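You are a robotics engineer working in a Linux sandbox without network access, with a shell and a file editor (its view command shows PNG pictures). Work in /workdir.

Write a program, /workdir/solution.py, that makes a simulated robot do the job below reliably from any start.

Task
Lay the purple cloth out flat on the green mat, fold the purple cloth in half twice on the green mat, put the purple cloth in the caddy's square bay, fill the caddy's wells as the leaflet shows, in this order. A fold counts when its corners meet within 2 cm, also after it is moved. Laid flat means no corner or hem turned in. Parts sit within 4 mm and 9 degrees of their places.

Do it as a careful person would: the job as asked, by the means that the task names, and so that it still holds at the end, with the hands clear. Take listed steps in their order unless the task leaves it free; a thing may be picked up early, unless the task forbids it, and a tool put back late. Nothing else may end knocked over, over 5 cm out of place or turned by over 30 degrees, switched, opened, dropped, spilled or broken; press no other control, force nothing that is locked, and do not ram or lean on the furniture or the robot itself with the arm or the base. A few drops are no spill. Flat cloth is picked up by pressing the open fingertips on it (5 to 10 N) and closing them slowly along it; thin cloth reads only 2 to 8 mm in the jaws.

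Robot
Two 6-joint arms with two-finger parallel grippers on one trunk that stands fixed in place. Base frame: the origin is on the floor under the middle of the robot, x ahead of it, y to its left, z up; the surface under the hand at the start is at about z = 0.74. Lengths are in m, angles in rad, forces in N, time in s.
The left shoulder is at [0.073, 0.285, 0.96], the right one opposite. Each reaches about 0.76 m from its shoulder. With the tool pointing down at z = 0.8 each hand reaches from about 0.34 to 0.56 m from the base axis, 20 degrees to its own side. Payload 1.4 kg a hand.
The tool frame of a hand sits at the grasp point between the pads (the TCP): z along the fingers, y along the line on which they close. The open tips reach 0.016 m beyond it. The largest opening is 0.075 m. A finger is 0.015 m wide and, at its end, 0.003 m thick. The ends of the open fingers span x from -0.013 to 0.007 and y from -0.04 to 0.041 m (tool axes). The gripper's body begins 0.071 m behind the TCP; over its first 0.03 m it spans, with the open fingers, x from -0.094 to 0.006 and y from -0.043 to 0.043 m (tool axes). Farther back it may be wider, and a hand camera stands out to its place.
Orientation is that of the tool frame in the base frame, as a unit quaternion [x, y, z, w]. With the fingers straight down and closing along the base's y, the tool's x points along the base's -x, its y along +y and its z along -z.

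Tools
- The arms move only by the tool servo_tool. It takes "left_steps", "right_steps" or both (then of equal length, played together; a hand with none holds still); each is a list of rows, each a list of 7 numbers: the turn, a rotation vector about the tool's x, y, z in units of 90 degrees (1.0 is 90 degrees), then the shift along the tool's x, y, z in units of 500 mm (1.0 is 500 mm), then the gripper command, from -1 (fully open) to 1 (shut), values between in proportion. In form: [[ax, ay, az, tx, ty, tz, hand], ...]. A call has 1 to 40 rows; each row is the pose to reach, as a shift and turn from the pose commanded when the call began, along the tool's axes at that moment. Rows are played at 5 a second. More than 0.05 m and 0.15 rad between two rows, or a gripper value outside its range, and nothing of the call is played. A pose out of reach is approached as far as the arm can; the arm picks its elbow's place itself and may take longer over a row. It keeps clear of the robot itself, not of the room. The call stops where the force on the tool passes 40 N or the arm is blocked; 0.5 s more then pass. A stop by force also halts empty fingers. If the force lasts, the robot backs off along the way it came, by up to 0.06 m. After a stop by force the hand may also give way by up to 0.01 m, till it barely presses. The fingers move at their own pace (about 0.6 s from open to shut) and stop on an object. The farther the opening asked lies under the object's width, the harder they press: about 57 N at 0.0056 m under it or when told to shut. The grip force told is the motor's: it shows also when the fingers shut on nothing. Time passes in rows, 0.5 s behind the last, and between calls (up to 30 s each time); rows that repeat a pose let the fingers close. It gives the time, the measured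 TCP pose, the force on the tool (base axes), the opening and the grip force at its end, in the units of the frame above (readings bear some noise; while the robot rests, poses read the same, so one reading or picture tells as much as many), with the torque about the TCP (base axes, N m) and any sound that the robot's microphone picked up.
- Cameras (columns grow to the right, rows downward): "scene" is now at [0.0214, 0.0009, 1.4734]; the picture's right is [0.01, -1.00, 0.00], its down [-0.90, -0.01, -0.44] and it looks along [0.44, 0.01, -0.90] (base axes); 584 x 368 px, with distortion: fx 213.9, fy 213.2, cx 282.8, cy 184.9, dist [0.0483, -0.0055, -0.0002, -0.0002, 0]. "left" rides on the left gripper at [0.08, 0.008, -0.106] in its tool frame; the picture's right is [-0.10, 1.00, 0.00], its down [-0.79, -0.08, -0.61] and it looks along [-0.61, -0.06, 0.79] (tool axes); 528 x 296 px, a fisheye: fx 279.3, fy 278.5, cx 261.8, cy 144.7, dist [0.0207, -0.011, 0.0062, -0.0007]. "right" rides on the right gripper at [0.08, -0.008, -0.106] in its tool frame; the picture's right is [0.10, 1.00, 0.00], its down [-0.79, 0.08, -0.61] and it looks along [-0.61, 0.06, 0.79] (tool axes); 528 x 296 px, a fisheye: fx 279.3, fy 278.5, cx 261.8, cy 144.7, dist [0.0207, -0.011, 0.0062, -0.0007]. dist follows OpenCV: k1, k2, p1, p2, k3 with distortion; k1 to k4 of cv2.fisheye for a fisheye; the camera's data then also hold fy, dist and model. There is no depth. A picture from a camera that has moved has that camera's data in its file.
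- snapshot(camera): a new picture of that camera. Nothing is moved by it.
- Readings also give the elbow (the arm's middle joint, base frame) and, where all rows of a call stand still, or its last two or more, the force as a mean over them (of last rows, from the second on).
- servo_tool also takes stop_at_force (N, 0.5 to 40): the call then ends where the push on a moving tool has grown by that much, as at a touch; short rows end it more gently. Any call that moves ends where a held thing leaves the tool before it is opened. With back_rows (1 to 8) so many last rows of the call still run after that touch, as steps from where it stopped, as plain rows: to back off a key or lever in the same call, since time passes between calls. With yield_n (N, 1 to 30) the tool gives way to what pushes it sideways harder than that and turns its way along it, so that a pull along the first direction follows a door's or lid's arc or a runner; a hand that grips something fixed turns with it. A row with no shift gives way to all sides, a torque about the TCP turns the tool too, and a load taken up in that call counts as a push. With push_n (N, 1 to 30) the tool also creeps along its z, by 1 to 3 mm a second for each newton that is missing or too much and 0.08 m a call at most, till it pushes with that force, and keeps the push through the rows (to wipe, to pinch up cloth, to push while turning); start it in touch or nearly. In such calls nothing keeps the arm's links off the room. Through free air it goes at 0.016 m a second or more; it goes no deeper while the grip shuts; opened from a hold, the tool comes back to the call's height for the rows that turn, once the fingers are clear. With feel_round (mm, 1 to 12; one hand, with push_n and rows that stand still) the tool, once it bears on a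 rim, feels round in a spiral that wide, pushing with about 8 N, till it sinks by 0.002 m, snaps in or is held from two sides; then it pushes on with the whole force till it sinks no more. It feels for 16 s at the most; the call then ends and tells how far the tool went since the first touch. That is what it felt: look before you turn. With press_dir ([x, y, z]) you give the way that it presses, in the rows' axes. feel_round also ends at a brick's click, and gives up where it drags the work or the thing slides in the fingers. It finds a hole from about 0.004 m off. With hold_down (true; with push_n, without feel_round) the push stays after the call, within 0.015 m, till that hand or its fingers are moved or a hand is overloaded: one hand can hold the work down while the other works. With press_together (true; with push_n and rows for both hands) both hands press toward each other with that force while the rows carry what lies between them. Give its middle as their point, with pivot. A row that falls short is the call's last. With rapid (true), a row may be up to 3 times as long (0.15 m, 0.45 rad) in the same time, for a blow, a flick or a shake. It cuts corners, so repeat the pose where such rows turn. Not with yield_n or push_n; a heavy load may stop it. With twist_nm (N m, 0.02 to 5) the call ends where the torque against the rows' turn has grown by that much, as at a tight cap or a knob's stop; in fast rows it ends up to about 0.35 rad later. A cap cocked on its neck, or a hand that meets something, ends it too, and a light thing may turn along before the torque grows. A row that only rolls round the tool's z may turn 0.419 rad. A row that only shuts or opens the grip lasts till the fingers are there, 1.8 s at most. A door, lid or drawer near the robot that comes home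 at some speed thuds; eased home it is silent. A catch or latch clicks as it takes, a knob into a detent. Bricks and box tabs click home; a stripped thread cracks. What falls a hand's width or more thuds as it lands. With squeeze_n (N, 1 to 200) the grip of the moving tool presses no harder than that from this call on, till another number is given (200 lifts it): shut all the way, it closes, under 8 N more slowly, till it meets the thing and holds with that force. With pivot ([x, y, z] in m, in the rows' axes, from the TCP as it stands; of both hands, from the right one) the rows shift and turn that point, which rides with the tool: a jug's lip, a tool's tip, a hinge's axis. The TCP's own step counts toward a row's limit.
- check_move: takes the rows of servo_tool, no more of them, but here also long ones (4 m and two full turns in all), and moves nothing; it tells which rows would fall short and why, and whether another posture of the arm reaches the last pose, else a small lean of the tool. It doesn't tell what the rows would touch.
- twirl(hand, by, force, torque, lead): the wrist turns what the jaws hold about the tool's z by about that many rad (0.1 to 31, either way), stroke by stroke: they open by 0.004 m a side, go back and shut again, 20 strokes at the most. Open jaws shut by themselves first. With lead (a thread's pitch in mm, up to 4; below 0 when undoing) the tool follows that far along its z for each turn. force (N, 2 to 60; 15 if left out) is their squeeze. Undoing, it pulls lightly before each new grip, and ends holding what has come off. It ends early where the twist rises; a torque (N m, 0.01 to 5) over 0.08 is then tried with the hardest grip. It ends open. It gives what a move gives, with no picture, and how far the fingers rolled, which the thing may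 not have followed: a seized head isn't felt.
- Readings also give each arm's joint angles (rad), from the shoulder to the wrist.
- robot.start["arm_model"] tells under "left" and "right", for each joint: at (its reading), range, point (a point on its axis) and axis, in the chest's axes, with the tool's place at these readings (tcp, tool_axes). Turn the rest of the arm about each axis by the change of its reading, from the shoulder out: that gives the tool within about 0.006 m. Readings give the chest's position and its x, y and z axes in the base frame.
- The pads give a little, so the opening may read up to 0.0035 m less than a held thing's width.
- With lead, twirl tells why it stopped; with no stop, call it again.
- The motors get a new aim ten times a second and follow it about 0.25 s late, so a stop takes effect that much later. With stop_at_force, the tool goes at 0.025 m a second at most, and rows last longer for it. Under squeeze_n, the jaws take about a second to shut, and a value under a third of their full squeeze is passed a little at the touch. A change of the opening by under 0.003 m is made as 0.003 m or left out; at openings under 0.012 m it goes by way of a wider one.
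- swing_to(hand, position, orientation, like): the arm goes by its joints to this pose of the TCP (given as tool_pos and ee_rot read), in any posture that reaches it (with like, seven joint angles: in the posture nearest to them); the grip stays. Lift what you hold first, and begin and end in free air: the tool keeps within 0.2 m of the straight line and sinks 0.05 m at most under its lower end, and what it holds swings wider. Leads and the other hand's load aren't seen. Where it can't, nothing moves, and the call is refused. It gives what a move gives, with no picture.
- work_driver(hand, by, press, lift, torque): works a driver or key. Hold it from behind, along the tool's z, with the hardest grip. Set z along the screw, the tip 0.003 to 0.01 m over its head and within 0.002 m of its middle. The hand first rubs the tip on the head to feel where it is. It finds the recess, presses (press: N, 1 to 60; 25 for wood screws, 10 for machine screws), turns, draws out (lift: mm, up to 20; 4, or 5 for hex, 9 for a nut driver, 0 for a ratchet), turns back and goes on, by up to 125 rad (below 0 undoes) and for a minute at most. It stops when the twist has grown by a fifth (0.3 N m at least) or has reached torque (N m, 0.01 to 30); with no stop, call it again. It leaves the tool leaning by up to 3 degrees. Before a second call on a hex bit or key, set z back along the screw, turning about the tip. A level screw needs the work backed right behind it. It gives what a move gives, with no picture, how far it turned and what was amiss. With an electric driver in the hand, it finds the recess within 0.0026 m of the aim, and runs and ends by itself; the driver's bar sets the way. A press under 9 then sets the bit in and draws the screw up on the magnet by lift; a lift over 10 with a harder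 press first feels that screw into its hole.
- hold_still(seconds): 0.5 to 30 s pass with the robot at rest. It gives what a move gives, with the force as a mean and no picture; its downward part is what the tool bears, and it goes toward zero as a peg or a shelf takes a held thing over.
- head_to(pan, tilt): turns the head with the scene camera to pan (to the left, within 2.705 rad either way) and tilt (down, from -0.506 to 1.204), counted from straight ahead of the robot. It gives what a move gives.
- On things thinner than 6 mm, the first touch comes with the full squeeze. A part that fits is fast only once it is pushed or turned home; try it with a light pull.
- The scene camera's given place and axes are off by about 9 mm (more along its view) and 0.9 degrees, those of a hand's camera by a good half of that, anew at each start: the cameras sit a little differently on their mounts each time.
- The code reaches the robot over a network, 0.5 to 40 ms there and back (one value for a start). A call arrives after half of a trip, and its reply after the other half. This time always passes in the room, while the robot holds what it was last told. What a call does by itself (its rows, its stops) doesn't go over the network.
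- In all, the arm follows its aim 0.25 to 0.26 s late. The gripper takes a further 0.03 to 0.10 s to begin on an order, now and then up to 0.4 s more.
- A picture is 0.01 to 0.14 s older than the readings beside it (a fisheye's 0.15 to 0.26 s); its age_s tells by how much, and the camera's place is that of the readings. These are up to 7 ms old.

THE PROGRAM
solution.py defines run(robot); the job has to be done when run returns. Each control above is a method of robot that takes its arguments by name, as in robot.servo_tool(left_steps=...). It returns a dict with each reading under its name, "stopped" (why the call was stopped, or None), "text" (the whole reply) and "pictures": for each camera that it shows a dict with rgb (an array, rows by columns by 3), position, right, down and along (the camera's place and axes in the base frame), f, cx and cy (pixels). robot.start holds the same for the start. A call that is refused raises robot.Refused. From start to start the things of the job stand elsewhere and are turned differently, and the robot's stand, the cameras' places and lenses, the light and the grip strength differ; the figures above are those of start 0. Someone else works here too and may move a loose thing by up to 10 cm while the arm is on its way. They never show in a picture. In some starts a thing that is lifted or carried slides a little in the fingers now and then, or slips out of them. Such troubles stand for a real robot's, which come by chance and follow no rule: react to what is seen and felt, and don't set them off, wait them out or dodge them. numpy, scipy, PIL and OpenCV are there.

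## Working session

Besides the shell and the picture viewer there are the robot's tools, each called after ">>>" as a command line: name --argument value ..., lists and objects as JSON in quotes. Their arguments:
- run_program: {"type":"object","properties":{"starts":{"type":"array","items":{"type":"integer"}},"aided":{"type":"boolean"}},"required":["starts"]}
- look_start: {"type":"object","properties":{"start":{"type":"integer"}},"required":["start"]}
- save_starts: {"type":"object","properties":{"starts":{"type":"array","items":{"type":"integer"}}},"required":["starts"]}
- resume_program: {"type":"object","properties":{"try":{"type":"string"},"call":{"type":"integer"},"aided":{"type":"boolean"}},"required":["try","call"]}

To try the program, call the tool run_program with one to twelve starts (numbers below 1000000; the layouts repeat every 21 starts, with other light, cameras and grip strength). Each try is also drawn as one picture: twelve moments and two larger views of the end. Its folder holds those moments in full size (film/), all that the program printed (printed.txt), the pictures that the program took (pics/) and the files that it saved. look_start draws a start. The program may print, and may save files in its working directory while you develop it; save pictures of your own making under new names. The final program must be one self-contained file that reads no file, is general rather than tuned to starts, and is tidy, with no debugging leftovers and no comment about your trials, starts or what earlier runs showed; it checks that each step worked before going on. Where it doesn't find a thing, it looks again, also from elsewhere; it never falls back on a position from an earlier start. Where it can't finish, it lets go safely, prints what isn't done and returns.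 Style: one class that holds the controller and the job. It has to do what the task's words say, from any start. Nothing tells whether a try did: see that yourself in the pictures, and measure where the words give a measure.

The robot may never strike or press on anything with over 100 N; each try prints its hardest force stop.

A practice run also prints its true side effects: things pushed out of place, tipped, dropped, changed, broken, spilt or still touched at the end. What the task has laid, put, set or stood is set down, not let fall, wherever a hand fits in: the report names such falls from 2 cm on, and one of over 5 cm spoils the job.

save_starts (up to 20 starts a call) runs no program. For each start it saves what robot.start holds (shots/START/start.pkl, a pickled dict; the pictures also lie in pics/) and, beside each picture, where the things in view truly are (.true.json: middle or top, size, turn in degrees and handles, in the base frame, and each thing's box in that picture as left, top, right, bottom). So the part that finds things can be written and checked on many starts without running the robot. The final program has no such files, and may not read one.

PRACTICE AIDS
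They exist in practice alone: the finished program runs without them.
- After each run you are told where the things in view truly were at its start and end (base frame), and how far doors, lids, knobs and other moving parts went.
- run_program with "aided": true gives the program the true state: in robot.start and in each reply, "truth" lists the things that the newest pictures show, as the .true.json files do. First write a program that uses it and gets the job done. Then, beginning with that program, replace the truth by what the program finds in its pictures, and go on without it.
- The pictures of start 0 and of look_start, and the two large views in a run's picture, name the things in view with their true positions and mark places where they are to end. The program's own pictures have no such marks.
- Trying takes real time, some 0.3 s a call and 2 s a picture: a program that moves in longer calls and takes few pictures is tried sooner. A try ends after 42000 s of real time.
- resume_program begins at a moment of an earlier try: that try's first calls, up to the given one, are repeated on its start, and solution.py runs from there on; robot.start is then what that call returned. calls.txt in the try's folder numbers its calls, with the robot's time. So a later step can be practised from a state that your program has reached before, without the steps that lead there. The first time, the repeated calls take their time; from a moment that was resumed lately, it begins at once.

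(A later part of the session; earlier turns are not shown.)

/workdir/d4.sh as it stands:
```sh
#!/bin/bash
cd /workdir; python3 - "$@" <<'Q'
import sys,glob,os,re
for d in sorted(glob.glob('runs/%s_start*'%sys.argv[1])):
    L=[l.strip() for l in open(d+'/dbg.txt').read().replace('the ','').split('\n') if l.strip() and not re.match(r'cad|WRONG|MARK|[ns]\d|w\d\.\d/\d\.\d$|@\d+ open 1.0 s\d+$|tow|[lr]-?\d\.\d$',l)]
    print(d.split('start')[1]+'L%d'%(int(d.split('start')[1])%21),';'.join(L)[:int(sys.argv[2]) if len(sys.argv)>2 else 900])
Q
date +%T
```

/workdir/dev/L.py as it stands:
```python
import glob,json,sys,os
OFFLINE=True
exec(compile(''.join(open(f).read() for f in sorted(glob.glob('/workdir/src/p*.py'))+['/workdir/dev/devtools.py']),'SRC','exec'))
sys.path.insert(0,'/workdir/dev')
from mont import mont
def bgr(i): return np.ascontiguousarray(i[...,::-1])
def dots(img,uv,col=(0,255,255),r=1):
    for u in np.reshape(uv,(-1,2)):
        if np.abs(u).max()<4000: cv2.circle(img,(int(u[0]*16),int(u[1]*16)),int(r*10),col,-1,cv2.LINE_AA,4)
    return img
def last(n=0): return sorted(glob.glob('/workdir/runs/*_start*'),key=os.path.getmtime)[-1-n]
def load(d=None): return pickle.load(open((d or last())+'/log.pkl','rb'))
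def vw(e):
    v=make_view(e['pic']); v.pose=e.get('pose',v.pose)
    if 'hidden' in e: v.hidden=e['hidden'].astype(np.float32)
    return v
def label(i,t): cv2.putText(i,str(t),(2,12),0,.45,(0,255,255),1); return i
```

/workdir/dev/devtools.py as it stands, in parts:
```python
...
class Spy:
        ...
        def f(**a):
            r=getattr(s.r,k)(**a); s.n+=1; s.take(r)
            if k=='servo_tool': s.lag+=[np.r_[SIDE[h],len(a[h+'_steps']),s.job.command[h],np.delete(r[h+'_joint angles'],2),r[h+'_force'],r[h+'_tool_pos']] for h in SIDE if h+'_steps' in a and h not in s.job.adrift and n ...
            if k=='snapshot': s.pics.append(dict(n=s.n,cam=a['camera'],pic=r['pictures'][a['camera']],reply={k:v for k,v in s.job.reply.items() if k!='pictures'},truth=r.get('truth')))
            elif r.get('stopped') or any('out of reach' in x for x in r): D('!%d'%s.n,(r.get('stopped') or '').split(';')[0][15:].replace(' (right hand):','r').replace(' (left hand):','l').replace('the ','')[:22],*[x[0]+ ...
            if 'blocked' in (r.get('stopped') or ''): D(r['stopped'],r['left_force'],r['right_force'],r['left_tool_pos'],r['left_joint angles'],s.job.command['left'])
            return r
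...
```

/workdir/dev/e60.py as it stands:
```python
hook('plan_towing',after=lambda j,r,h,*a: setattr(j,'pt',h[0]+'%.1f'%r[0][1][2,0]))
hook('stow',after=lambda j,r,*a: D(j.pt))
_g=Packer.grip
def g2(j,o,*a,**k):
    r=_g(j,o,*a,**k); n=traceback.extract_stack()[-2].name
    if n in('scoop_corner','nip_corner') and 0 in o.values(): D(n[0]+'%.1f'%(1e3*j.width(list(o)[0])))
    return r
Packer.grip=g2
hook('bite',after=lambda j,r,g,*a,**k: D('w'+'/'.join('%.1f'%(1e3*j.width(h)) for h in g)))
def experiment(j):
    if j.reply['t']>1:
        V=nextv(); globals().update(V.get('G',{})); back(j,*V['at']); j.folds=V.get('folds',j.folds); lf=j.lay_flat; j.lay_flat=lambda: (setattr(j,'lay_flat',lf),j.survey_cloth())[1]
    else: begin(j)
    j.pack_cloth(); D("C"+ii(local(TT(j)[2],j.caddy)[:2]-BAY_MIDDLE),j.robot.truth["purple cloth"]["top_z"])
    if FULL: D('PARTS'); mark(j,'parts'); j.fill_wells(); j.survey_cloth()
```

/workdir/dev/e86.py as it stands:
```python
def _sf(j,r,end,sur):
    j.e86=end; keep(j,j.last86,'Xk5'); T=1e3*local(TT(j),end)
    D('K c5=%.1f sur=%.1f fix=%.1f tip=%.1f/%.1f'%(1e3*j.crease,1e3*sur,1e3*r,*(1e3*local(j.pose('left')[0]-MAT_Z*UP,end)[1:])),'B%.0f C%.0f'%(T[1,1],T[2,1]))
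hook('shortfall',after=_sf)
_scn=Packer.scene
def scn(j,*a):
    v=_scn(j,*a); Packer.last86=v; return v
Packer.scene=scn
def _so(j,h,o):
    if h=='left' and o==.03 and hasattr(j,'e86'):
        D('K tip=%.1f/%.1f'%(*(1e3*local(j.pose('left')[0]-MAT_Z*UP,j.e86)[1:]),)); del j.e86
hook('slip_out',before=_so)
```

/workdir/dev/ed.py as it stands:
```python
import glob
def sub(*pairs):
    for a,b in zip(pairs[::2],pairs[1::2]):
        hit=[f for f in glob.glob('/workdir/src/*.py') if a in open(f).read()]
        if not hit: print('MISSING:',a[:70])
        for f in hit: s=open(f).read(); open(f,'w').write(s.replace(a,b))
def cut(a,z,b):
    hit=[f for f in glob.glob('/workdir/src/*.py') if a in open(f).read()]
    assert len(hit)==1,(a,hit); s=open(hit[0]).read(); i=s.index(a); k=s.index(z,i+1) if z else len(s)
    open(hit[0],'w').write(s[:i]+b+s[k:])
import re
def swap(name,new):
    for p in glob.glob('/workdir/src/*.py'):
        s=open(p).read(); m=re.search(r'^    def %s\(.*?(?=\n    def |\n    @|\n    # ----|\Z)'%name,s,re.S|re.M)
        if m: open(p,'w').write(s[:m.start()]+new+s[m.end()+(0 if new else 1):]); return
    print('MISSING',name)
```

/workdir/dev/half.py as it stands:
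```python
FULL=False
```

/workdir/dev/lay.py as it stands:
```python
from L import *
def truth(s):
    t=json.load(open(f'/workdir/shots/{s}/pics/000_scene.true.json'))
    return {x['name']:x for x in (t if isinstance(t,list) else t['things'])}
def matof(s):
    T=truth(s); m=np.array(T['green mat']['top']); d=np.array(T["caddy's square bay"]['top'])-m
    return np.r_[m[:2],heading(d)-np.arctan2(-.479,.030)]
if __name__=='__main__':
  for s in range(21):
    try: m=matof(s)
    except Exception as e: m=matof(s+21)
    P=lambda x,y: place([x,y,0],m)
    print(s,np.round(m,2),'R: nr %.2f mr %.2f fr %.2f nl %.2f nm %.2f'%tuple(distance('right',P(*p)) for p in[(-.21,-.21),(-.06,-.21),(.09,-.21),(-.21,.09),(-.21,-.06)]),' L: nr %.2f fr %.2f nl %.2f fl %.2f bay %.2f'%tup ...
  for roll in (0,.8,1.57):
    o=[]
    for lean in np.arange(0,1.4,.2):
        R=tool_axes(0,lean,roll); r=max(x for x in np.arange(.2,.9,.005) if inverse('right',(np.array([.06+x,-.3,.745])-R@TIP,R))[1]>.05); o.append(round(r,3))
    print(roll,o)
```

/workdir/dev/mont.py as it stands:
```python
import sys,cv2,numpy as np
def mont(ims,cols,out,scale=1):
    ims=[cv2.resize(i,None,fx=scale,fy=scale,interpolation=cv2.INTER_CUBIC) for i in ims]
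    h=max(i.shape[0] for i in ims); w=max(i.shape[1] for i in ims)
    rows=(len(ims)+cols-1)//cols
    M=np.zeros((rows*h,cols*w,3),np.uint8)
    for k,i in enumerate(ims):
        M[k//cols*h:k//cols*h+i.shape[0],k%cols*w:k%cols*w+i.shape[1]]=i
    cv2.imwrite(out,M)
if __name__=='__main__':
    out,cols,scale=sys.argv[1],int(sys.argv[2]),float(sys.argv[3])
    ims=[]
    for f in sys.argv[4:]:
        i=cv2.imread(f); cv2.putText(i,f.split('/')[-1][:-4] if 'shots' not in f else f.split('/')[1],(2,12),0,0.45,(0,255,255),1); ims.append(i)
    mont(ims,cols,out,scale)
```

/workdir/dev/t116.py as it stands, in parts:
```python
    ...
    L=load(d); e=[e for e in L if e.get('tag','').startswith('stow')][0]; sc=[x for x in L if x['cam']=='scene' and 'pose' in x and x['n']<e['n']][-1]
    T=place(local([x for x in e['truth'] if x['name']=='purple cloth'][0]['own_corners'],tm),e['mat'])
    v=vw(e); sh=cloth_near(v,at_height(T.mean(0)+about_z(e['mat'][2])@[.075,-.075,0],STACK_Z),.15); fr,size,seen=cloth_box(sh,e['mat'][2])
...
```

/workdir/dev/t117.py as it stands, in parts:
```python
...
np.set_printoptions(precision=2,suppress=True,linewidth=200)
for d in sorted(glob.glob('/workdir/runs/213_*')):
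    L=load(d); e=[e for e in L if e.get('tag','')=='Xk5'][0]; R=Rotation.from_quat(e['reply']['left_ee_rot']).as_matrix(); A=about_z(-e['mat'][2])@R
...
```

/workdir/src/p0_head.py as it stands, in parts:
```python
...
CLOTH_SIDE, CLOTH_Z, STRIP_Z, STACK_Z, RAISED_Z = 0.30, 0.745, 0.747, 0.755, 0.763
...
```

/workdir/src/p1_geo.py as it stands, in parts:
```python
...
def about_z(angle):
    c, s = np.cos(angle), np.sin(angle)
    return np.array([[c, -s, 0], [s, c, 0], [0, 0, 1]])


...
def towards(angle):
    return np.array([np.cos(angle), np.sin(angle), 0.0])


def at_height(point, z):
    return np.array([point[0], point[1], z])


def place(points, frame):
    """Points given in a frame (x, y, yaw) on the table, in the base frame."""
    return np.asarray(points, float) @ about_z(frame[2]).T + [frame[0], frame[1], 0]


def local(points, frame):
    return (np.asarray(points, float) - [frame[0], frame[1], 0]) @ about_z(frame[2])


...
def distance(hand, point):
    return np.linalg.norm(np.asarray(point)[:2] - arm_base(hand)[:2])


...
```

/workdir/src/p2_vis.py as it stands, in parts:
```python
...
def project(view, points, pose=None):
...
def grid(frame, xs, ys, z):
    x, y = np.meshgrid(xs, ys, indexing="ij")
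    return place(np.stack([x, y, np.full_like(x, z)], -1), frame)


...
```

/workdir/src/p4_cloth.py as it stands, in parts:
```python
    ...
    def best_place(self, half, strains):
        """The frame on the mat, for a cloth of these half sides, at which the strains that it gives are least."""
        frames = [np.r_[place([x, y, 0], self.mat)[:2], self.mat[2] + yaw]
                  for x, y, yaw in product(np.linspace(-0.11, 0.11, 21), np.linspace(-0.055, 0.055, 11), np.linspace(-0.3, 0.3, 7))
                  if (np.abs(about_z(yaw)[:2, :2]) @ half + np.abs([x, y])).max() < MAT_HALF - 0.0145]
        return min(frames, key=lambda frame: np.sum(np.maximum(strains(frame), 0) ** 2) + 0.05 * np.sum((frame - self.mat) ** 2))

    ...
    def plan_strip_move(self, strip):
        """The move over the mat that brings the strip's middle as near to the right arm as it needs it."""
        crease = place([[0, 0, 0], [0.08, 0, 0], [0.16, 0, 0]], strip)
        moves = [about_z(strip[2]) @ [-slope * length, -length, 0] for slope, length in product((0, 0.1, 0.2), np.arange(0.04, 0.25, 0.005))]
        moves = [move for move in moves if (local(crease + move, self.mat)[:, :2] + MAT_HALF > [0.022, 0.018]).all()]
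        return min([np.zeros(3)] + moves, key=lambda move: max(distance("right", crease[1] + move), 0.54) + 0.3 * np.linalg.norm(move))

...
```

View /workdir/view/a.png

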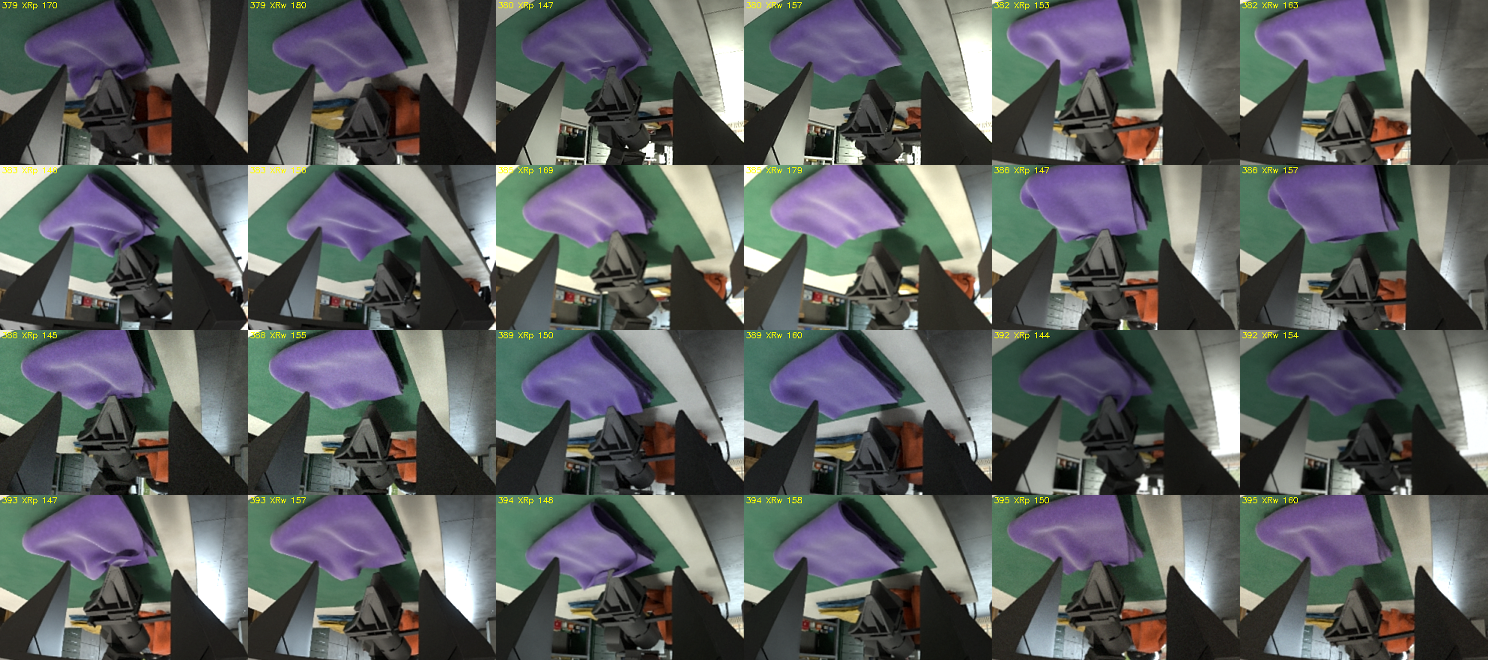

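```bash
cd /workdir/dev && cat e73.py e74.py e64.py e66.py e81.py e83.py | cut -c1-330; grep -n "def route" -A7 ../safe_169.py | cut -c1-200
```

```text
VAR=[dict(ins=11,d=21),dict(ins=11,d=14),dict(ins=24,d=18),dict(ins=36,d=19),dict(ins=5,d=18),dict(ins=11,d=18,tilt=.3),dict(ins=11,d=18,lead=12),dict(ins=36,d=14)]
def TS(j): j.snapshot('scene'); return TT(j)
def flatten(j):
    for _ in range(2):
        T=TS(j); f=heading(T[1]-T[0])-np.pi/2; todo={}
        for h,i,k in(('right',0,3),('left',1,2)):
            e=.298-np.linalg.norm(T[i]-T[k])
            if e>.03: return False
            if e>.005: todo[h]=(at_height(T[i]+about_z(f)@[.008,-.009*SIDE[h],0],.746),-(e+.003)*towards(f))
        if not todo: return True
        G={h:j.reach(h,p,jaw_axes(f,0,SPLAY*SIDE[h],better_flipped(h,(p,f))),.1) for h,(p,v) in todo.items()}
        j.follow({h:[(p+.03*UP,a)] for h,(p,a) in G.items()},.03,{h:0. for h in G}); j.follow({h:[g] for h,g in G.items()},.015); j.press(G,4.)
        j.play({h:[inverse(h,(forward(h,j.command[h])[0]+s*(v+.012*unit(v)),forward(h,j.command[h])[1]))[0] for s in(.33,.66,1)] for h,(p,v) in todo.items()})
        j.rise(*G,z=.8)
    return True
def trial(j,V):
    T=TS(j); c={'right':T[0],'left':T[1]}; f=hem_frame(c)[2]; d=V['d']/1e3
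    G={h:j.plan_bite(h,at_height(c[h],CLOTH_Z)-V['ins']/1e3*towards(f+s*np.pi/2),f,d,V.get('tilt',.1),better_flipped(h,(c[h],f)),SPLAY*s) for h,s in SIDE.items()}
    j.follow({h:[(p+.06*UP,a)] for h,(p,a) in G.items()},.03,dict.fromkeys(G,FULL_OPENING),adapt=True)
    for h in SIDE: j.look(h)
    pin=j.bite(G,f,d,V.get('lead',5)/1e3); w={h:j.width(h) for h in G}; T1=TS(j); q1={h:j.pose(h)[0] for h in G}
    j.follow({h:[(pin[h]+.05*UP+.012*towards(f),G[h][1])] for h in G},.02,adapt=True); T2=TS(j); q2={h:j.pose(h)[0] for h in G}
    j.follow({h:[(at_height(pin[h],.755),G[h][1])] for h in G},.02,adapt=True); j.grip(dict.fromkeys(G,.025),2); j.rise(*G,z=.8); T3=TS(j)
    R.append(dict(V=V,f=f,T=[T,T1,T2,T3],pin=pin,w=w,q=[q1,q2],ax={h:G[h][1] for h in G})); pickle.dump(R,open('bites.pkl','wb'))
R=[]
def experiment(j):
    begin(j); shape=j.draw_away(j.lay_flat()); k=int(j.mat[0]*1e4); up=False
    for n in range(NT):
        with j.handling_cloth():
            if not up:
                T=TS(j); f=heading(T[1]-T[0])-np.pi/2; j.hover({h:(T[i],jaw_axes(f,.1,SPLAY*SIDE[h],better_flipped(h,(T[i],f)))) for h,i in(('right',0),('left',1))},FULL_OPENING)
            up=False
            if flatten(j): trial(j,VAR[(k+n)%len(VAR)]); up=True
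            else: j.spread(*j.take_near_hem(j.survey_cloth())); j.draw_away(j.survey_cloth())
NT=16
VAR=[dict(ins=11,d=21),dict(ins=4,d=20),dict(ins=24,d=21),dict(ins=11,d=21,sp=.4),dict(ins=8,d=18,lead=12),dict(ins=11,d=21,sp=-.15)]
def trial(j,V):
    global SPLAY
    T=TS(j); c={'right':T[0],'left':T[1]}; f=hem_frame(c)[2]; d=V['d']/1e3; fl={h:better_flipped(h,(c[h],f)) for h in SIDE}
    G={h:j.plan_bite(h,at_height(c[h],CLOTH_Z)-V['ins']/1e3*towards(f+s*np.pi/2),f,d,V.get('tilt',.1),fl[h],V.get('sp',.1)*s) for h,s in SIDE.items()}
    j.follow({h:[(p+.06*UP,a)] for h,(p,a) in G.items()},.03,dict.fromkeys(G,FULL_OPENING),adapt=True)
    for h in SIDE: j.look(h)
    pin=j.bite(G,f,d,V.get('lead',5)/1e3); w={h:j.width(h) for h in G}; r=dict(V=V,f=f,T=[T],pin=pin,w=w,q=[],fl=fl,ax={h:G[h][1] for h in G}); R.append(r)
    def rec(cam='scene'):
        v=j.snapshot(cam); r['T'].append(TT(j)); r['q'].append({h:j.pose(h) for h in G}); pickle.dump(R,open('bites.pkl','wb'))
        if cam!='scene': r['im']=v.rgb
    hold={h:(hem_spot(h,pin[h]-c[h],f)*[0,1,0]+[.013,0,0],fl[h]) for h in SIDE}; sheet=j.sheet
    j.carry_hem(hold,hem_frame(c),[(0,.8,.3)],.003); rec()
    j.carry_hem(hold,sheet,[(0,1.05,.3),(-.08,1.045,.3)]); j.reply=j.robot.hold_still(seconds=1.); rec('right')
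    try:
        for SPLAY in(-.2,.45): j.carry_hem(hold,sheet,[(-.08,1.045,.3)]); rec()
    finally: SPLAY=.1
    run_up,aside=j.touchdown(sheet); j.carry_hem(hold,sheet,[(run_up,1.045,.8,aside)]); j.reply=j.robot.hold_still(seconds=1.)
    j.carry_hem(hold,sheet,[(run_up-s*(run_up+.146),z,.8-.5*s,aside*max(1-s/.8,0)) for s,z in((.3,.995),(.57,.94),(.79,.87),(.92,.81),(1,.756))])
    j.grip(dict.fromkeys(G,.03),3); j.rise(*G,z=.8); rec()
NT=15
def fold2(j,shape,V):
    hand='left'; edge,start,ends,flipped=j.bite_strip(hand,shape)
    strip=hem_frame(ends); end=np.r_[ends['left'][:2],strip[2]]
    first,span=local(start,end),.0035-2*local(start,strip)[1]
    def R(st): return [(place(first+[-.003*s+sum(x),s*span,h],end),jaw_axes(end[2]+np.pi/2,t,0,flipped)) for s,h,t,*x in st]
    def log(t):
        v=keep(j,j.look(hand),'L'+t); T=local(TT(j),end); tip=local(j.pose(hand)[0],end)
        D(t,'A'+ii(T[0]-tip),'D'+ii(T[3]-tip),'T'+ii(tip-[0,0,.741]))
        if V.get('side'): keep(j,j.snapshot('right'),'R'+t)
    UPS=((0,.008,.1),(.08,.065,.1),(.31,.118,-.05))
    j.lift_layers(hand,R(UPS),edge,strip[2]+np.pi/2,.024); move=j.plan_strip_move(strip)
    if move.any(): end=j.tow_strip(hand,R(UPS)[2],end,move)
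    j.folds=2
    if V.get('side'):
        t=place([-.12,-.1,.80],end); j.hover({'right':j.reach('right',t,tool_axes(end[2]+1.2,1.0,1.4))},FULL_OPENING,rise=.02)
    log('up')
    for st in V['st']: j.carry({hand:R(st)}); log('s')
    j.settle({hand:R(st)[-1][0]},.002,2); j.grip({hand:.03},3); log('o')
    j.slip_out(hand,.03); log('out')
def experiment(j):
    V=nextv(); globals().update(V.get('G',{})); back(j,*V['at']); j.folds=1
    fold2(j,j.survey_cloth(),V); j.survey_cloth()
def experiment(j):
    V=nextv(); back(j,*V['at']); j.folds=2; s=j.survey_cloth(); h=V['h']; f=j.caddy[2] if h=='right' else j.mat[2]
    for x,y,z,dx,dy in V['S']:
        step(j,''); p=at_height(TT(j)[1]+about_z(f)@[x,y,0],z); pose=j.reach(h,p,jaw_axes(f+np.pi/2,0,0,better_flipped(h,(p,f+np.pi/2))),.15)
        j.hover({h:pose},V.get('o',0),.03); j.touch_down({h:pose},0,.018); F=j.reply[h+'_force'][2]; q=j.pose(h)[0]
        j.follow({h:[(p+about_z(f)@[dx,dy,0],pose[1])]},.006,adapt=True); keep(j,j.look(h),'Ls'); D('F%.0f z%.0f'%(F,1e3*q[2]),ii((j.pose(h)[0]-q)@about_z(f)))
        j.rise(h,z=.82); step(j,'s')
    j.survey_cloth()
def experiment(j):
    V=nextv(); back(j,*V['at']); h='left'; j.command={k:j.joints(k) for k in SIDE}; j.opening[h]=0; f=j.mat[2]
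    def rep2(t): keep(j,j.look(h),'XL'+t); D(t,*[ii(x) for x in (TT(j)-j.pose(h)[0])[[0,3]]@about_z(f)],'w%.1f'%(1e3*j.width(h)))
    rep2('pre'); tip,ax=j.pose(h); fl=ax[:,1]@towards(f+np.pi/2)<0
    R=[(at_height(tip+(s-1.04)*.24*towards(f+np.pi/2),.745+z),jaw_axes(f+np.pi/2,t,0,fl)) for s,z,t in((.97,.055,-1.1),(.8,.1,-.85),(.55,.134,-.4),(.31,.118,-.05),(.135,.065,.1),(0,.008,.1))]
    j.carry({h:R[:3]}); rep2('top'); j.carry({h:R[3:]}); rep2('back'); j.grip({h:.03},3); j.survey_cloth()
_cy=Packer.carry
def cy3(j,routes,*a):
    if [f.name for f in traceback.extract_stack()][-2]!='stow' or not globals().get('SPLIT'): return _cy(j,routes,*a)
    (h,r),=routes.items(); bay=np.r_[place([0,.061,0],j.caddy)[:2],j.caddy[2]]
    j.swing({'left':j.viewpoint('left',place([-.05,.2,.77],bay),.36,0,.85,1.0)})
    for i,p in enumerate(r):
        _cy(j,{h:[p]},*a); keep(j,j.look('left'),'XT%d'%i); T=local(TT(j),bay); q=local(j.pose(h)[0],bay); ax=j.pose(h)[1]
        D(i,ii(q),'%.0f'%np.degrees(wrap(heading(ax[:,1])-bay[2]-np.pi/2,np.pi)),'C'+ii(T[2]),*[ii(T[k]-T[2]) for k in(1,3)])
Packer.carry=cy3
1592:        def route():
1593-            return [(place(first + [-0.003 * share, share * span, height], end), jaw_axes(end[2] + np.pi / 2, tilt, 0, flipped))
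1594-                    for share, height, tilt in ((0, 0.008, 0.1), (0.08, 0.065, 0.1), (0.31, 0.118, -0.05), (0.55, 0.134, -0.4),
1595-                                                (0.8, 0.1, -0.85), (0.97, 0.052, -1.1), (1.04, 0.018, -1.1))]
1596-
1597-        self.lift_layers(hand, route()[:3], edge, strip[2] + np.pi / 2, 0.024)
1598-        move = self.plan_strip_move(strip)
1599-        if move.any():
```

```bash
cd /workdir/dev && cat > t118.py <<'Q'
from lay import *
from mont import *
ims=[]
for pat in sys.argv[1].split(','):
  for d in sorted(glob.glob('/workdir/runs/'+pat)):
    s=int(d.split('start')[1])%21
    try: tm=matof(s)
    except Exception: tm=matof(s+21)
    for e in load(d):
        if not any(e.get('tag','').startswith(t) for t in sys.argv[2].split(',')): continue
        T=place(local([x for x in e['truth'] if x['name']=='purple cloth'][0]['own_corners'],tm),e['mat']); v=vw(e)
        g=grid(np.r_[T[2,:2],e['mat'][2]],np.arange(.21,-.04,-.001),np.arange(.06,-.19,-.001),STACK_Z); px=project(v,g).astype(np.float32)
        im=cv2.remap(v.rgb,px[...,0],px[...,1],cv2.INTER_CUBIC)[...,::-1]; im=np.clip(im*(190/np.percentile(im[70:190,90:190,0],70)),0,255).astype(np.uint8).copy()
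        cv2.putText(im,d.split('start')[1]+' '+e['tag'][:8],(2,10),0,.35,(0,255,255)); ims.append(im)
mont(ims,int(sys.argv[3]),'/workdir/view/a.png',float(sys.argv[4]))
Q
python3 t118.py '213_*' Xk5 6 1.0
```

```text
(no output)
```

View /workdir/view/a.png

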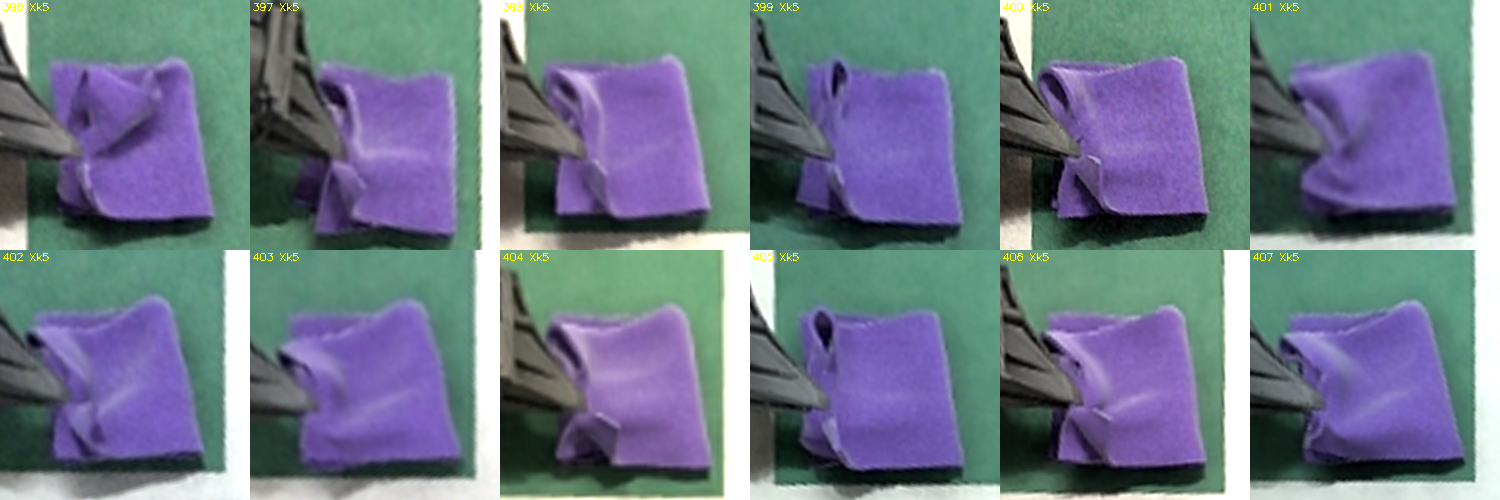

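```bash
cd /workdir/dev && cat > t119.py <<'Q'
from lay import *
class J(Packer):
    def __init__(s,m): s.mat=m
for s in range(21):
    try: m=matof(s)
    except Exception: m=matof(s+21)
    j=J(m); f=j.best_place([.085,.155],j.strip_strains); st=np.r_[place([-.08,0,0],f)[:2],f[2]]; mv=j.plan_strip_move(st); c=place([.08,0,0],st)+mv
    builtins.print(s,'strip',np.round(1e3*local(at_height(f,0),m)[:2]),'yaw %.0f'%np.degrees(f[2]-m[2]),'move',np.round(1e3*mv@about_z(f[2]))[:2],'crease',np.round(1e3*local(c,m)[:2]),'R %.3f L %.3f'%(distance('right',c),distance('left',place([0,-.14,0],f))))
Q
python3 t119.py > /tmp/a.txt; python3 - <<'Q'
from ed import *
sub('''moves = [about_z(strip[2]) @ [-slope * length, -length, 0] for slope, length in product((0, 0.1, 0.2), np.arange(0.04, 0.25, 0.005))]''',
'''moves = [length * towards(strip[2] - np.pi / 2) for length in np.arange(0.04, 0.25, 0.005)]''',
'"""The move over the mat that brings','"""The move along itself that brings')
Q
python3 t119.py > /tmp/b.txt; paste /tmp/a.txt <(sed 's/.*move/move/' /tmp/b.txt)
```

```text
0 strip [11. 11.] yaw 0 move [-15. -75.] crease [ -4. -64.] R 0.539 L 0.426	move [  0. -90.] crease [ 11. -79.] R 0.541 L 0.426
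1 strip [-66.  44.] yaw 0 move [0. 0.] crease [-66.  44.] R 0.526 L 0.455	move [0. 0.] crease [-66.  44.] R 0.526 L 0.455
2 strip [-88. -44.] yaw 0 move [ -30. -150.] crease [-118. -194.] R 0.551 L 0.443	move [   0. -155.] crease [ -88. -199.] R 0.568 L 0.443
3 strip [-99. -44.] yaw 0 move [ -15. -155.] crease [-114. -199.] R 0.609 L 0.481	move [   0. -155.] crease [ -99. -199.] R 0.618 L 0.481
4 strip [-88. -44.] yaw 0 move [ -15. -155.] crease [-104. -199.] R 0.613 L 0.432	move [   0. -155.] crease [ -88. -199.] R 0.620 L 0.432
5 strip [-88. -44.] yaw 0 move [ -30. -150.] crease [-118. -194.] R 0.538 L 0.416	move [  -0. -155.] crease [ -88. -199.] R 0.560 L 0.416
6 strip [-88.  44.] yaw 0 move [0. 0.] crease [-88.  44.] R 0.530 L 0.445	move [0. 0.] crease [-88.  44.] R 0.530 L 0.445
7 strip [-66. -44.] yaw 0 move [ -31. -155.] crease [ -97. -199.] R 0.567 L 0.380	move [   0. -155.] crease [ -66. -199.] R 0.591 L 0.380
8 strip [-88. -44.] yaw 0 move [ -30. -150.] crease [-118. -194.] R 0.592 L 0.348	move [   0. -155.] crease [ -88. -199.] R 0.603 L 0.348
9 strip [ 44. -33.] yaw -11 move [ -32. -160.] crease [ -19. -183.] R 0.601 L 0.388	move [  -0. -155.] crease [  13. -185.] R 0.630 L 0.388
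10 strip [-88. -44.] yaw 0 move [ -30. -150.] crease [-118. -194.] R 0.591 L 0.410	move [   0. -155.] crease [ -88. -199.] R 0.604 L 0.410
11 strip [-99.  44.] yaw 0 move [ -4. -40.] crease [-103.    4.] R 0.540 L 0.514	move [  0. -45.] crease [-99.  -1.] R 0.540 L 0.514
12 strip [-88.  44.] yaw 0 move [0. 0.] crease [-88.  44.] R 0.532 L 0.464	move [0. 0.] crease [-88.  44.] R 0.532 L 0.464
13 strip [-88.  44.] yaw 0 move [0. 0.] crease [-88.  44.] R 0.524 L 0.502	move [0. 0.] crease [-88.  44.] R 0.524 L 0.502
14 strip [-88. -44.] yaw 0 move [ -29. -145.] crease [-117. -189.] R 0.589 L 0.438	move [   0. -155.] crease [ -88. -199.] R 0.601 L 0.438
15 strip [-88. -44.] yaw 0 move [ -30. -150.] crease [-118. -194.] R 0.611 L 0.457	move [   0. -155.] crease [ -88. -199.] R 0.625 L 0.457
16 strip [-88.  44.] yaw 0 move [ -4. -40.] crease [-92.   4.] R 0.539 L 0.473	move [  0. -45.] crease [-88.  -1.] R 0.539 L 0.473
17 strip [-88. -44.] yaw 0 move [ -30. -150.] crease [-118. -194.] R 0.622 L 0.416	move [   0. -155.] crease [ -88. -199.] R 0.634 L 0.416
18 strip [-66.  44.] yaw 0 move [0. 0.] crease [-66.  44.] R 0.551 L 0.428	move [0. 0.] crease [-66.  44.] R 0.551 L 0.428
19 strip [ 33. -33.] yaw -11 move [ -32. -160.] crease [ -30. -183.] R 0.591 L 0.409	move [   0. -155.] crease [   2. -185.] R 0.621 L 0.409
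20 strip [-88.  44.] yaw 0 move [ -0. -40.] crease [-88.   4.] R 0.534 L 0.491	move [  0. -40.] crease [-88.   4.] R 0.534 L 0.491
```

```bash
cd /workdir && ./mk.sh dev/cl.py dev/pa.py dev/ca.py dev/half.py dev/e60.py dev/e86.py; echo "PAR[214]=(2.3,.8,10.5,20,7.5,-1)" >> dev/par.txt
```

```text
NO ATTR last86 2218
NO ATTR pt 2203
```

>>> run_program --starts '[408,409,413,414,416,418,422,423,424,425,427,428]' --aided true

```text
start 408: the program ran to its end; ended at 326 s after 201 calls; force stops 0; side effects: none; picture: runs/214_start408/film.png
truly, at the start (base frame, m): purple cloth middle [0.444, 0.077, 0.749], its own corners [[0.552, 0.077, 0.762], [0.27, 0.02, 0.766], [0.322, 0.042, 0.748], [0.568, 0.195, 0.743]], 43% lying open; green mat top [0.335, 0.351, 0.741], turned -58.0 degrees; caddy's square bay top [0.612, -0.041, 0.745], turned -58.0 degrees; wax tin middle [0.456, -0.142, 0.76], turned 160.0 degrees; chrome paste tin middle [0.543, -0.28, 0.76], turned -63.0 degrees; alloy polish bottle middle [0.486, -0.214, 0.782], turned 154.0 degrees; touch-up paint bottle middle [0.546, -0.206, 0.77], turned -146.0 degrees; visor spray bottle middle [0.487, -0.337, 0.785], turned -43.0 degrees; saddle soap bottle middle [0.374, -0.101, 0.78], turned -163.0 degrees; spoke brush middle [0.415, -0.217, 0.777], turned 168.0 degrees
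truly, at the end (base frame, m):

start 409: the program ran to its end; ended at 296 s after 178 calls; force stops 0; side effects: none; picture: runs/214_start409/film.png
truly, at the start (base frame, m): purple cloth middle [0.482, 0.069, 0.749], its own corners [[0.571, 0.008, 0.762], [0.306, 0.12, 0.766], [0.362, 0.109, 0.748], [0.652, 0.096, 0.743]], 43% lying open; green mat top [0.548, 0.356, 0.741], turned -93.0 degrees; caddy's square bay top [0.554, -0.123, 0.745], turned -93.0 degrees; wax tin middle [0.314, -0.125, 0.76], turned -27.0 degrees; chrome paste tin middle [0.35, -0.248, 0.76], turned -39.0 degrees; alloy polish bottle middle [0.312, -0.05, 0.782], turned 32.0 degrees; touch-up paint bottle middle [0.354, -0.328, 0.77], turned 153.0 degrees; visor spray bottle middle [0.404, -0.327, 0.785], turned -62.0 degrees; saddle soap bottle middle [0.417, -0.05, 0.78], turned 150.0 degrees; spoke brush middle [0.394, -0.154, 0.777], turned 117.0 degrees; caddy middle [0.551, -0.184, 0.755], turned -93.0 degrees; polishing kit leaflet middle [0.779, -0.16, 0.873], turned -96.0 degrees
truly, at the end (base frame, m):

start 413: the program ran to its end; ended at 301 s after 182 calls; force stops 1, the hardest at 55 N; side effects: none; picture: runs/214_start413/film.png
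truly, at the start (base frame, m): purple cloth middle [0.511, 0.047, 0.749], its own corners [[0.604, -0.008, 0.762], [0.332, 0.086, 0.766], [0.388, 0.079, 0.748], [0.678, 0.085, 0.743]], 43% lying open; green mat top [0.557, 0.338, 0.741], turned -89.0 degrees; caddy's square bay top [0.596, -0.14, 0.745], turned -89.0 degrees; wax tin middle [0.418, -0.08, 0.76], turned -17.0 degrees; chrome paste tin middle [0.442, -0.241, 0.76], turned 85.0 degrees; alloy polish bottle middle [0.447, -0.323, 0.782], turned -72.0 degrees; touch-up paint bottle middle [0.341, -0.212, 0.77], turned 87.0 degrees; visor spray bottle middle [0.353, -0.359, 0.785], turned 80.0 degrees; saddle soap bottle middle [0.401, -0.165, 0.78], turned -20.0 degrees; spoke brush middle [0.331, -0.023, 0.777], turned 53.0 degrees; caddy middle [0.597, -0.201, 0.755], turned -89.0 degrees
truly, at the end (base frame, m):

start 414: the program ran to its end; ended at 306 s after 178 calls; force stops 0; side effects: none; picture: runs/214_start414/film.png
truly, at the start (base frame, m): purple cloth middle [0.52, 0.054, 0.749], its own corners [[0.604, -0.013, 0.762], [0.348, 0.118, 0.766], [0.402, 0.103, 0.748], [0.69, 0.069, 0.743]], 43% lying open; green mat top [0.606, 0.336, 0.741], turned -97.0 degrees; caddy's square bay top [0.577, -0.143, 0.745], turned -97.0 degrees; wax tin middle [0.334, -0.17, 0.76], turned -175.0 degrees; chrome paste tin middle [0.393, -0.343, 0.76], turned -31.0 degrees; alloy polish bottle middle [0.401, -0.262, 0.782], turned 119.0 degrees; touch-up paint bottle middle [0.326, -0.303, 0.77], turned -99.0 degrees; visor spray bottle middle [0.313, -0.243, 0.785], turned 140.0 degrees; saddle soap bottle middle [0.358, -0.074, 0.78], turned 42.0 degrees; spoke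 brush middle [0.417, -0.145, 0.777], turned -44.0 degrees; caddy middle [0.57, -0.203, 0.755], turned -97.0 degrees
truly, at the end (base frame, m):

start 416: the program ran to its end; ended at 303 s after 186 calls; force stops 0; side effects: none; picture: runs/214_start416/film.png
truly, at the start (base frame, m): purple cloth middle [0.489, 0.094, 0.749], its own corners [[0.573, 0.027, 0.762], [0.317, 0.157, 0.766], [0.371, 0.142, 0.748], [0.659, 0.109, 0.743]], 43% lying open; green mat top [0.574, 0.376, 0.741], turned -97.0 degrees; caddy's square bay top [0.547, -0.103, 0.745], turned -97.0 degrees; wax tin middle [0.394, -0.046, 0.76], turned 115.0 degrees; chrome paste tin middle [0.305, -0.214, 0.76], turned 105.0 degrees; alloy polish bottle middle [0.362, -0.145, 0.782], turned 16.0 degrees; touch-up paint bottle middle [0.297, -0.124, 0.77], turned 53.0 degrees; visor spray bottle middle [0.376, -0.301, 0.785], turned -156.0 degrees; saddle soap bottle middle [0.306, -0.041, 0.78], turned -69.0 degrees; spoke brush middle [0.387, -0.239, 0.777], turned -69.0 degrees; caddy middle [0.54, -0.163, 0.755], turned -97.0 degrees
truly, at the end (base frame, m):

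start 418: the program ran to its end; ended at 331 s after 199 calls; force stops 0; side effects: none; picture: runs/214_start418/film.png
truly, at the start (base frame, m): purple cloth middle [0.477, 0.059, 0.749], its own corners [[0.584, 0.065, 0.762], [0.306, -0.009, 0.766], [0.357, 0.016, 0.748], [0.594, 0.184, 0.743]], 43% lying open; green mat top [0.352, 0.326, 0.741], turned -55.0 degrees; caddy's square bay top [0.651, -0.049, 0.745], turned -55.0 degrees; wax tin middle [0.549, -0.165, 0.76], turned -64.0 degrees; chrome paste tin middle [0.569, -0.356, 0.76], turned 127.0 degrees; alloy polish bottle middle [0.506, -0.255, 0.782], turned -2.0 degrees; touch-up paint bottle middle [0.423, -0.13, 0.77], turned 67.0 degrees; visor spray bottle middle [0.578, -0.227, 0.785], turned 84.0 degrees; saddle soap bottle middle [0.474, -0.201, 0.78], turned 53.0 degrees; spoke brush middle [0.474, -0.079, 0.777], turned 132.0 degrees
truly, at the end (base frame, m):

start 422: the program ran to its end; ended at 289 s after 181 calls; force stops 0; side effects: none; picture: runs/214_start422/film.png
truly, at the start (base frame, m): purple cloth middle [0.501, 0.01, 0.749], its own corners [[0.594, -0.045, 0.762], [0.322, 0.05, 0.766], [0.378, 0.042, 0.748], [0.668, 0.048, 0.743]], 43% lying open; green mat top [0.548, 0.301, 0.741], turned -89.0 degrees; caddy's square bay top [0.585, -0.177, 0.745], turned -89.0 degrees; wax tin middle [0.412, -0.128, 0.76], turned -57.0 degrees; chrome paste tin middle [0.372, -0.392, 0.76], turned -126.0 degrees; alloy polish bottle middle [0.427, -0.319, 0.782], turned -61.0 degrees; touch-up paint bottle middle [0.361, -0.295, 0.77], turned 110.0 degrees; visor spray bottle middle [0.364, -0.221, 0.785], turned -42.0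 degrees; saddle soap bottle middle [0.31, -0.083, 0.78], turned 64.0 degrees; spoke brush middle [0.422, -0.212, 0.777], turned 42.0 degrees; caddy middle [0.586, -0.238, 0.755], turned -89.0 degrees
truly, at the end (base frame, m):

start 423: the program ran to its end; ended at 299 s after 186 calls; force stops 0; side effects: none; picture: runs/214_start423/film.png
truly, at the start (base frame, m): purple cloth middle [0.547, 0.027, 0.749], its own corners [[0.631, -0.041, 0.762], [0.375, 0.091, 0.766], [0.43, 0.075, 0.748], [0.718, 0.041, 0.743]], 43% lying open; green mat top [0.633, 0.309, 0.741], turned -97.0 degrees; caddy's square bay top [0.605, -0.17, 0.745], turned -97.0 degrees; wax tin middle [0.457, -0.186, 0.76], turned -97.0 degrees; chrome paste tin middle [0.376, -0.358, 0.76], turned -109.0 degrees; alloy polish bottle middle [0.419, -0.284, 0.782], turned -168.0 degrees; touch-up paint bottle middle [0.451, -0.083, 0.77], turned -45.0 degrees; visor spray bottle middle [0.367, -0.117, 0.785], turned 2.0 degrees; saddle soap bottle middle [0.354, -0.186, 0.78], turned 33.0 degrees; spoke brush middle [0.329, -0.271, 0.777], turned 82.0 degrees
truly, at the end (base frame, m):

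start 424: the program ran to its end; ended at 363 s after 204 calls; force stops 0; side effects: none; picture: runs/214_start424/film.png
truly, at the start (base frame, m): purple cloth middle [0.485, 0.067, 0.749], its own corners [[0.561, -0.01, 0.762], [0.322, 0.151, 0.766], [0.375, 0.129, 0.748], [0.656, 0.061, 0.743]], 43% lying open; green mat top [0.604, 0.336, 0.741], turned -104.0 degrees; caddy's square bay top [0.519, -0.136, 0.745], turned -104.0 degrees; wax tin middle [0.35, -0.135, 0.76], turned 37.0 degrees; chrome paste tin middle [0.296, -0.302, 0.76], turned -45.0 degrees; alloy polish bottle middle [0.336, -0.237, 0.782], turned -118.0 degrees; touch-up paint bottle middle [0.283, -0.121, 0.77], turned 80.0 degrees; visor spray bottle middle [0.225, -0.309, 0.785], turned 80.0 degrees; saddle soap bottle middle [0.289, -0.025, 0.78], turned -131.0 degrees; spoke brush middle [0.202, -0.25, 0.777], turned 137.0 degrees; caddy middle [0.504, -0.195, 0.755], turned -104.0 degrees
truly, at the end (base frame, m):

start 425: the program ran to its end; ended at 324 s after 197 calls; force stops 0; side effects: none; picture: runs/214_start425/film.png
truly, at the start (base frame, m): purple cloth middle [0.496, 0.03, 0.749], its own corners [[0.598, -0.005, 0.762], [0.313, 0.033, 0.766], [0.369, 0.037, 0.748], [0.652, 0.101, 0.743]], 43% lying open; green mat top [0.483, 0.324, 0.741], turned -77.0 degrees; caddy's square bay top [0.617, -0.136, 0.745], turned -77.0 degrees; wax tin middle [0.435, -0.325, 0.76], turned 78.0 degrees; chrome paste tin middle [0.519, -0.397, 0.76], turned 119.0 degrees; alloy polish bottle middle [0.332, -0.085, 0.782], turned -128.0 degrees; touch-up paint bottle middle [0.457, -0.171, 0.77], turned 120.0 degrees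; visor spray bottle middle [0.402, -0.161, 0.785], turned -155.0 degrees; saddle soap bottle middle [0.453, -0.089, 0.78], turned -150.0 degrees; spoke brush middle [0.43, -0.229, 0.777], turned -91.0 degrees
truly, at the end (base frame, m):

start 427: the program ran to its end; ended at 313 s after 193 calls; force stops 0; side effects: none; picture: runs/214_start427/film.png
truly, at the start (base frame, m): purple cloth middle [0.459, 0.081, 0.749], its own corners [[0.562, 0.047, 0.762], [0.276, 0.081, 0.766], [0.332, 0.086, 0.748], [0.614, 0.154, 0.743]], 43% lying open; green mat top [0.442, 0.375, 0.741], turned -77.0 degrees; caddy's square bay top [0.582, -0.084, 0.745], turned -77.0 degrees; wax tin middle [0.43, -0.119, 0.76], turned -78.0 degrees; chrome paste tin middle [0.496, -0.331, 0.76], turned -81.0 degrees; alloy polish bottle middle [0.392, -0.057, 0.782], turned 8.0 degrees; touch-up paint bottle middle [0.318, -0.111, 0.77], turned 51.0 degrees; visor spray bottle middle [0.422, -0.281, 0.785], turned -30.0 degrees; saddle soap bottle middle [0.37, -0.153, 0.78], turned 107.0 degrees; spoke brush middle [0.39, -0.361, 0.777], turned -106.0 degrees; caddy middle [0.596, -0.143, 0.755], turned -77.0 degrees
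truly, at the end (base frame, m):

start 428: the program ran to its end; ended at 290 s after 175 calls; force stops 0; side effects: none; picture: runs/214_start428/film.png
truly, at the start (base frame, m): purple cloth middle [0.429, 0.107, 0.749], its own corners [[0.517, 0.046, 0.762], [0.253, 0.159, 0.766], [0.308, 0.148, 0.748], [0.598, 0.133, 0.743]], 43% lying open; green mat top [0.495, 0.394, 0.741], turned -93.0 degrees; caddy's square bay top [0.5, -0.085, 0.745], turned -93.0 degrees; wax tin middle [0.306, -0.125, 0.76], turned 164.0 degrees; chrome paste tin middle [0.352, -0.001, 0.76], turned 111.0 degrees; alloy polish bottle middle [0.244, -0.031, 0.782], turned 36.0 degrees; touch-up paint bottle middle [0.243, -0.194, 0.77], turned -21.0 degrees; visor spray bottle middle [0.348, -0.193, 0.785], turned 21.0 degrees; saddle soap bottle middle [0.261, -0.256, 0.78], turned -136.0 degrees; spoke brush middle [0.338, -0.313, 0.777], turned -81.0 degrees; caddy middle [0.496, -0.146, 0.755], turned -93.0 degrees
truly, at the end (base frame, m):
```

```bash
cd /workdir && ./d4.sh 214 | sed 's/fix=[^ ]* tip=[^ ]* //; s/K tip=[^;]*;//' && cd dev && python3 t115.py '214_*' | head -13; python3 t118.py '214_*' Xk5 6 1.0
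```

```text
408L9 !14  l:meet robot's;w4.6;@97 open 0.91 s256 NOTFLAT;@128 A6/15 B4/11;w4.6;K c5=157.7 sur=7.9 B1 C-10;@169 A-3/1 B8/14 D8/3 M17;w7.9;@196 A3/-53 B10/-34 D15/-52 M54;C(-91 98) 0.793
409L10 @110 A3/11 B-4/6;w7.5;K c5=150.8 sur=4.3 B-1 C-7;@149 A-2/11 B-5/5 D-5/3 M11;w7.5;@173 A-6/3 B-5/0 D-14/-12 M18;C(-81 60) 0.781
413L14 @75 open 0.98 s292;!92 1r force on tool passe;@110 A0/13 B-1/8;w7.7;K c5=154.3 sur=5.9 B-0 C-3;@152 A-2/3 B0/4 D5/-6 M11;w8.0;@177 A1/6 B1/2 D5/-10 M16;C(-61 83) 0.783
414L15 @111 A6/11 B-3/2;w5.9;K c5=150.6 sur=0.7 B0 C-2;@149 A0/13 B-1/3 D0/0 M13;w8.4;@173 A-4/10 B-2/-6 D-11/-7 M18;C(-77 72) 0.781
416L17 @79 open 0.98 s290;@112 A-11/11 B-1/8;w6.6;K c5=157.6 sur=5.2 B1 C-8;@152 A-11/6 B-2/8 D0/-1 M13;w8.6;@181 A-10/6 B0/3 D-1/-8 M17;C(-86 63) 0.78
418L19 @74 open 0.99 s292;w3.1;@93 open 0.89 s261 NOTFLAT;@125 A3/23 B0/14;w4.5;K c5=163.1 sur=13.1 B-1 C-14;@167 A-6/-3 B0/15 D-8/-2 M19;w8.3;@194 A-10/-9 B0/6 D-9/-14 M22;C(-79 80) 0.778
422L2 !56  r:meet other ar;@110 A-5/15 B-1/10;w6.2;K c5=146.1 sur=8.7 B0 C-10;@153 A-10/6 B-2/11 D-4/12 M13;w7.2;@176 A-16/8 B-3/13 D-7/12 M18;C(-69 57) 0.779
423L3 @79 open 0.99 s291;@111 A9/11 B-3/4;w5.1;K c5=148.4 sur=4.3 B-0 C-5;@154 A9/8 B-3/5 D11/8 M14;w8.0;@181 A-6/-7 B-2/3 D-3/-10 M13;C(-81 71) 0.78
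424L4 @77 open 0.98 s265 NOTFLAT;@138 A0/15 B-2/9;w6.2;K c5=150.2 sur=5.1 B3 C-7;@176 A-3/6 B-2/9 D-1/3 M9;w7.3;@199 A-14/9 B-4/11 D-9/3 M17;C(-63 75) 0.781
425L5 w2.8;@96 open 0.98 s291;@126 A10/17 B2/9;w6.4;K c5=147.7 sur=5.3 B2 C-5;@167 A3/4 B2/9 D-2/7 M9;w7.6;@192 A-8/-4 B1/5 D-12/-3 M15;C(-68 83) 0.779
427L7 w8.9;@94 open 0.95 s275 NOTFLAT;@124 A-4/14 B-1/6;w7.4;K c5=155.1 sur=4.2 B1 C-6;@164 A0/7 B-3/8 D9/1 M14;w7.8;@188 A-6/13 B-4/11 D2/5 M14;C(-69 69) 0.782
428L8 @78 open 0.99 s288;@109 A6/13 B-5/8;w7.3;K c5=148.1 sur=5.1 B-0 C-6;@148 A8/12 B-3/7 D-2/11 M14;w7.1;@170 A-4/16 B-6/9 D-8/10 M16;C(-81 58) 0.779
11:04:30
start L x y yaw0 yaw1 w reach Cx Cy dA dB dD
413 14 -133 359 12 -2 8.0 556 -61 83 A2/3 B0/-2 D2/-3
427 7 -141 362 13 3 7.8 584 -69 69 A-7/7 B-3/4 D-7/7
418 19 -23 364 3 5 8.3 641 -79 80 A-5/-5 B-1/-8 D-3/-10
428 8 -140 365 12 13 7.1 514 -81 58 A-10/6 B-1/3 D-5/1
416 17 -129 367 20 13 8.6 532 -86 63 A0/-2 B-1/-5 D-3/-7
424 4 -146 370 14 8 7.3 483 -63 75 A-10/4 B-2/3 D-7/0
422 2 -147 371 17 4 7.2 537 -69 57 A-8/1 B-3/2 D-6/0
408 9 -14 373 6 8 7.9 600 -91 98 A-1/-54 B-3/-48 D0/-56
425 5 -133 373 17 1 7.6 573 -68 83 A-13/-7 B-3/-3 D-13/-11
414 15 -145 384 17 7 8.4 536 -77 72 A-6/-2 B-2/-9 D-11/-6
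423 3 -161 385 19 6 8.0 559 -81 71 A-17/-11 B1/-2 D-16/-13
409 10 -137 385 13 16 7.5 529 -81 60 A-6/-6 B-1/-5 D-12/-11
```

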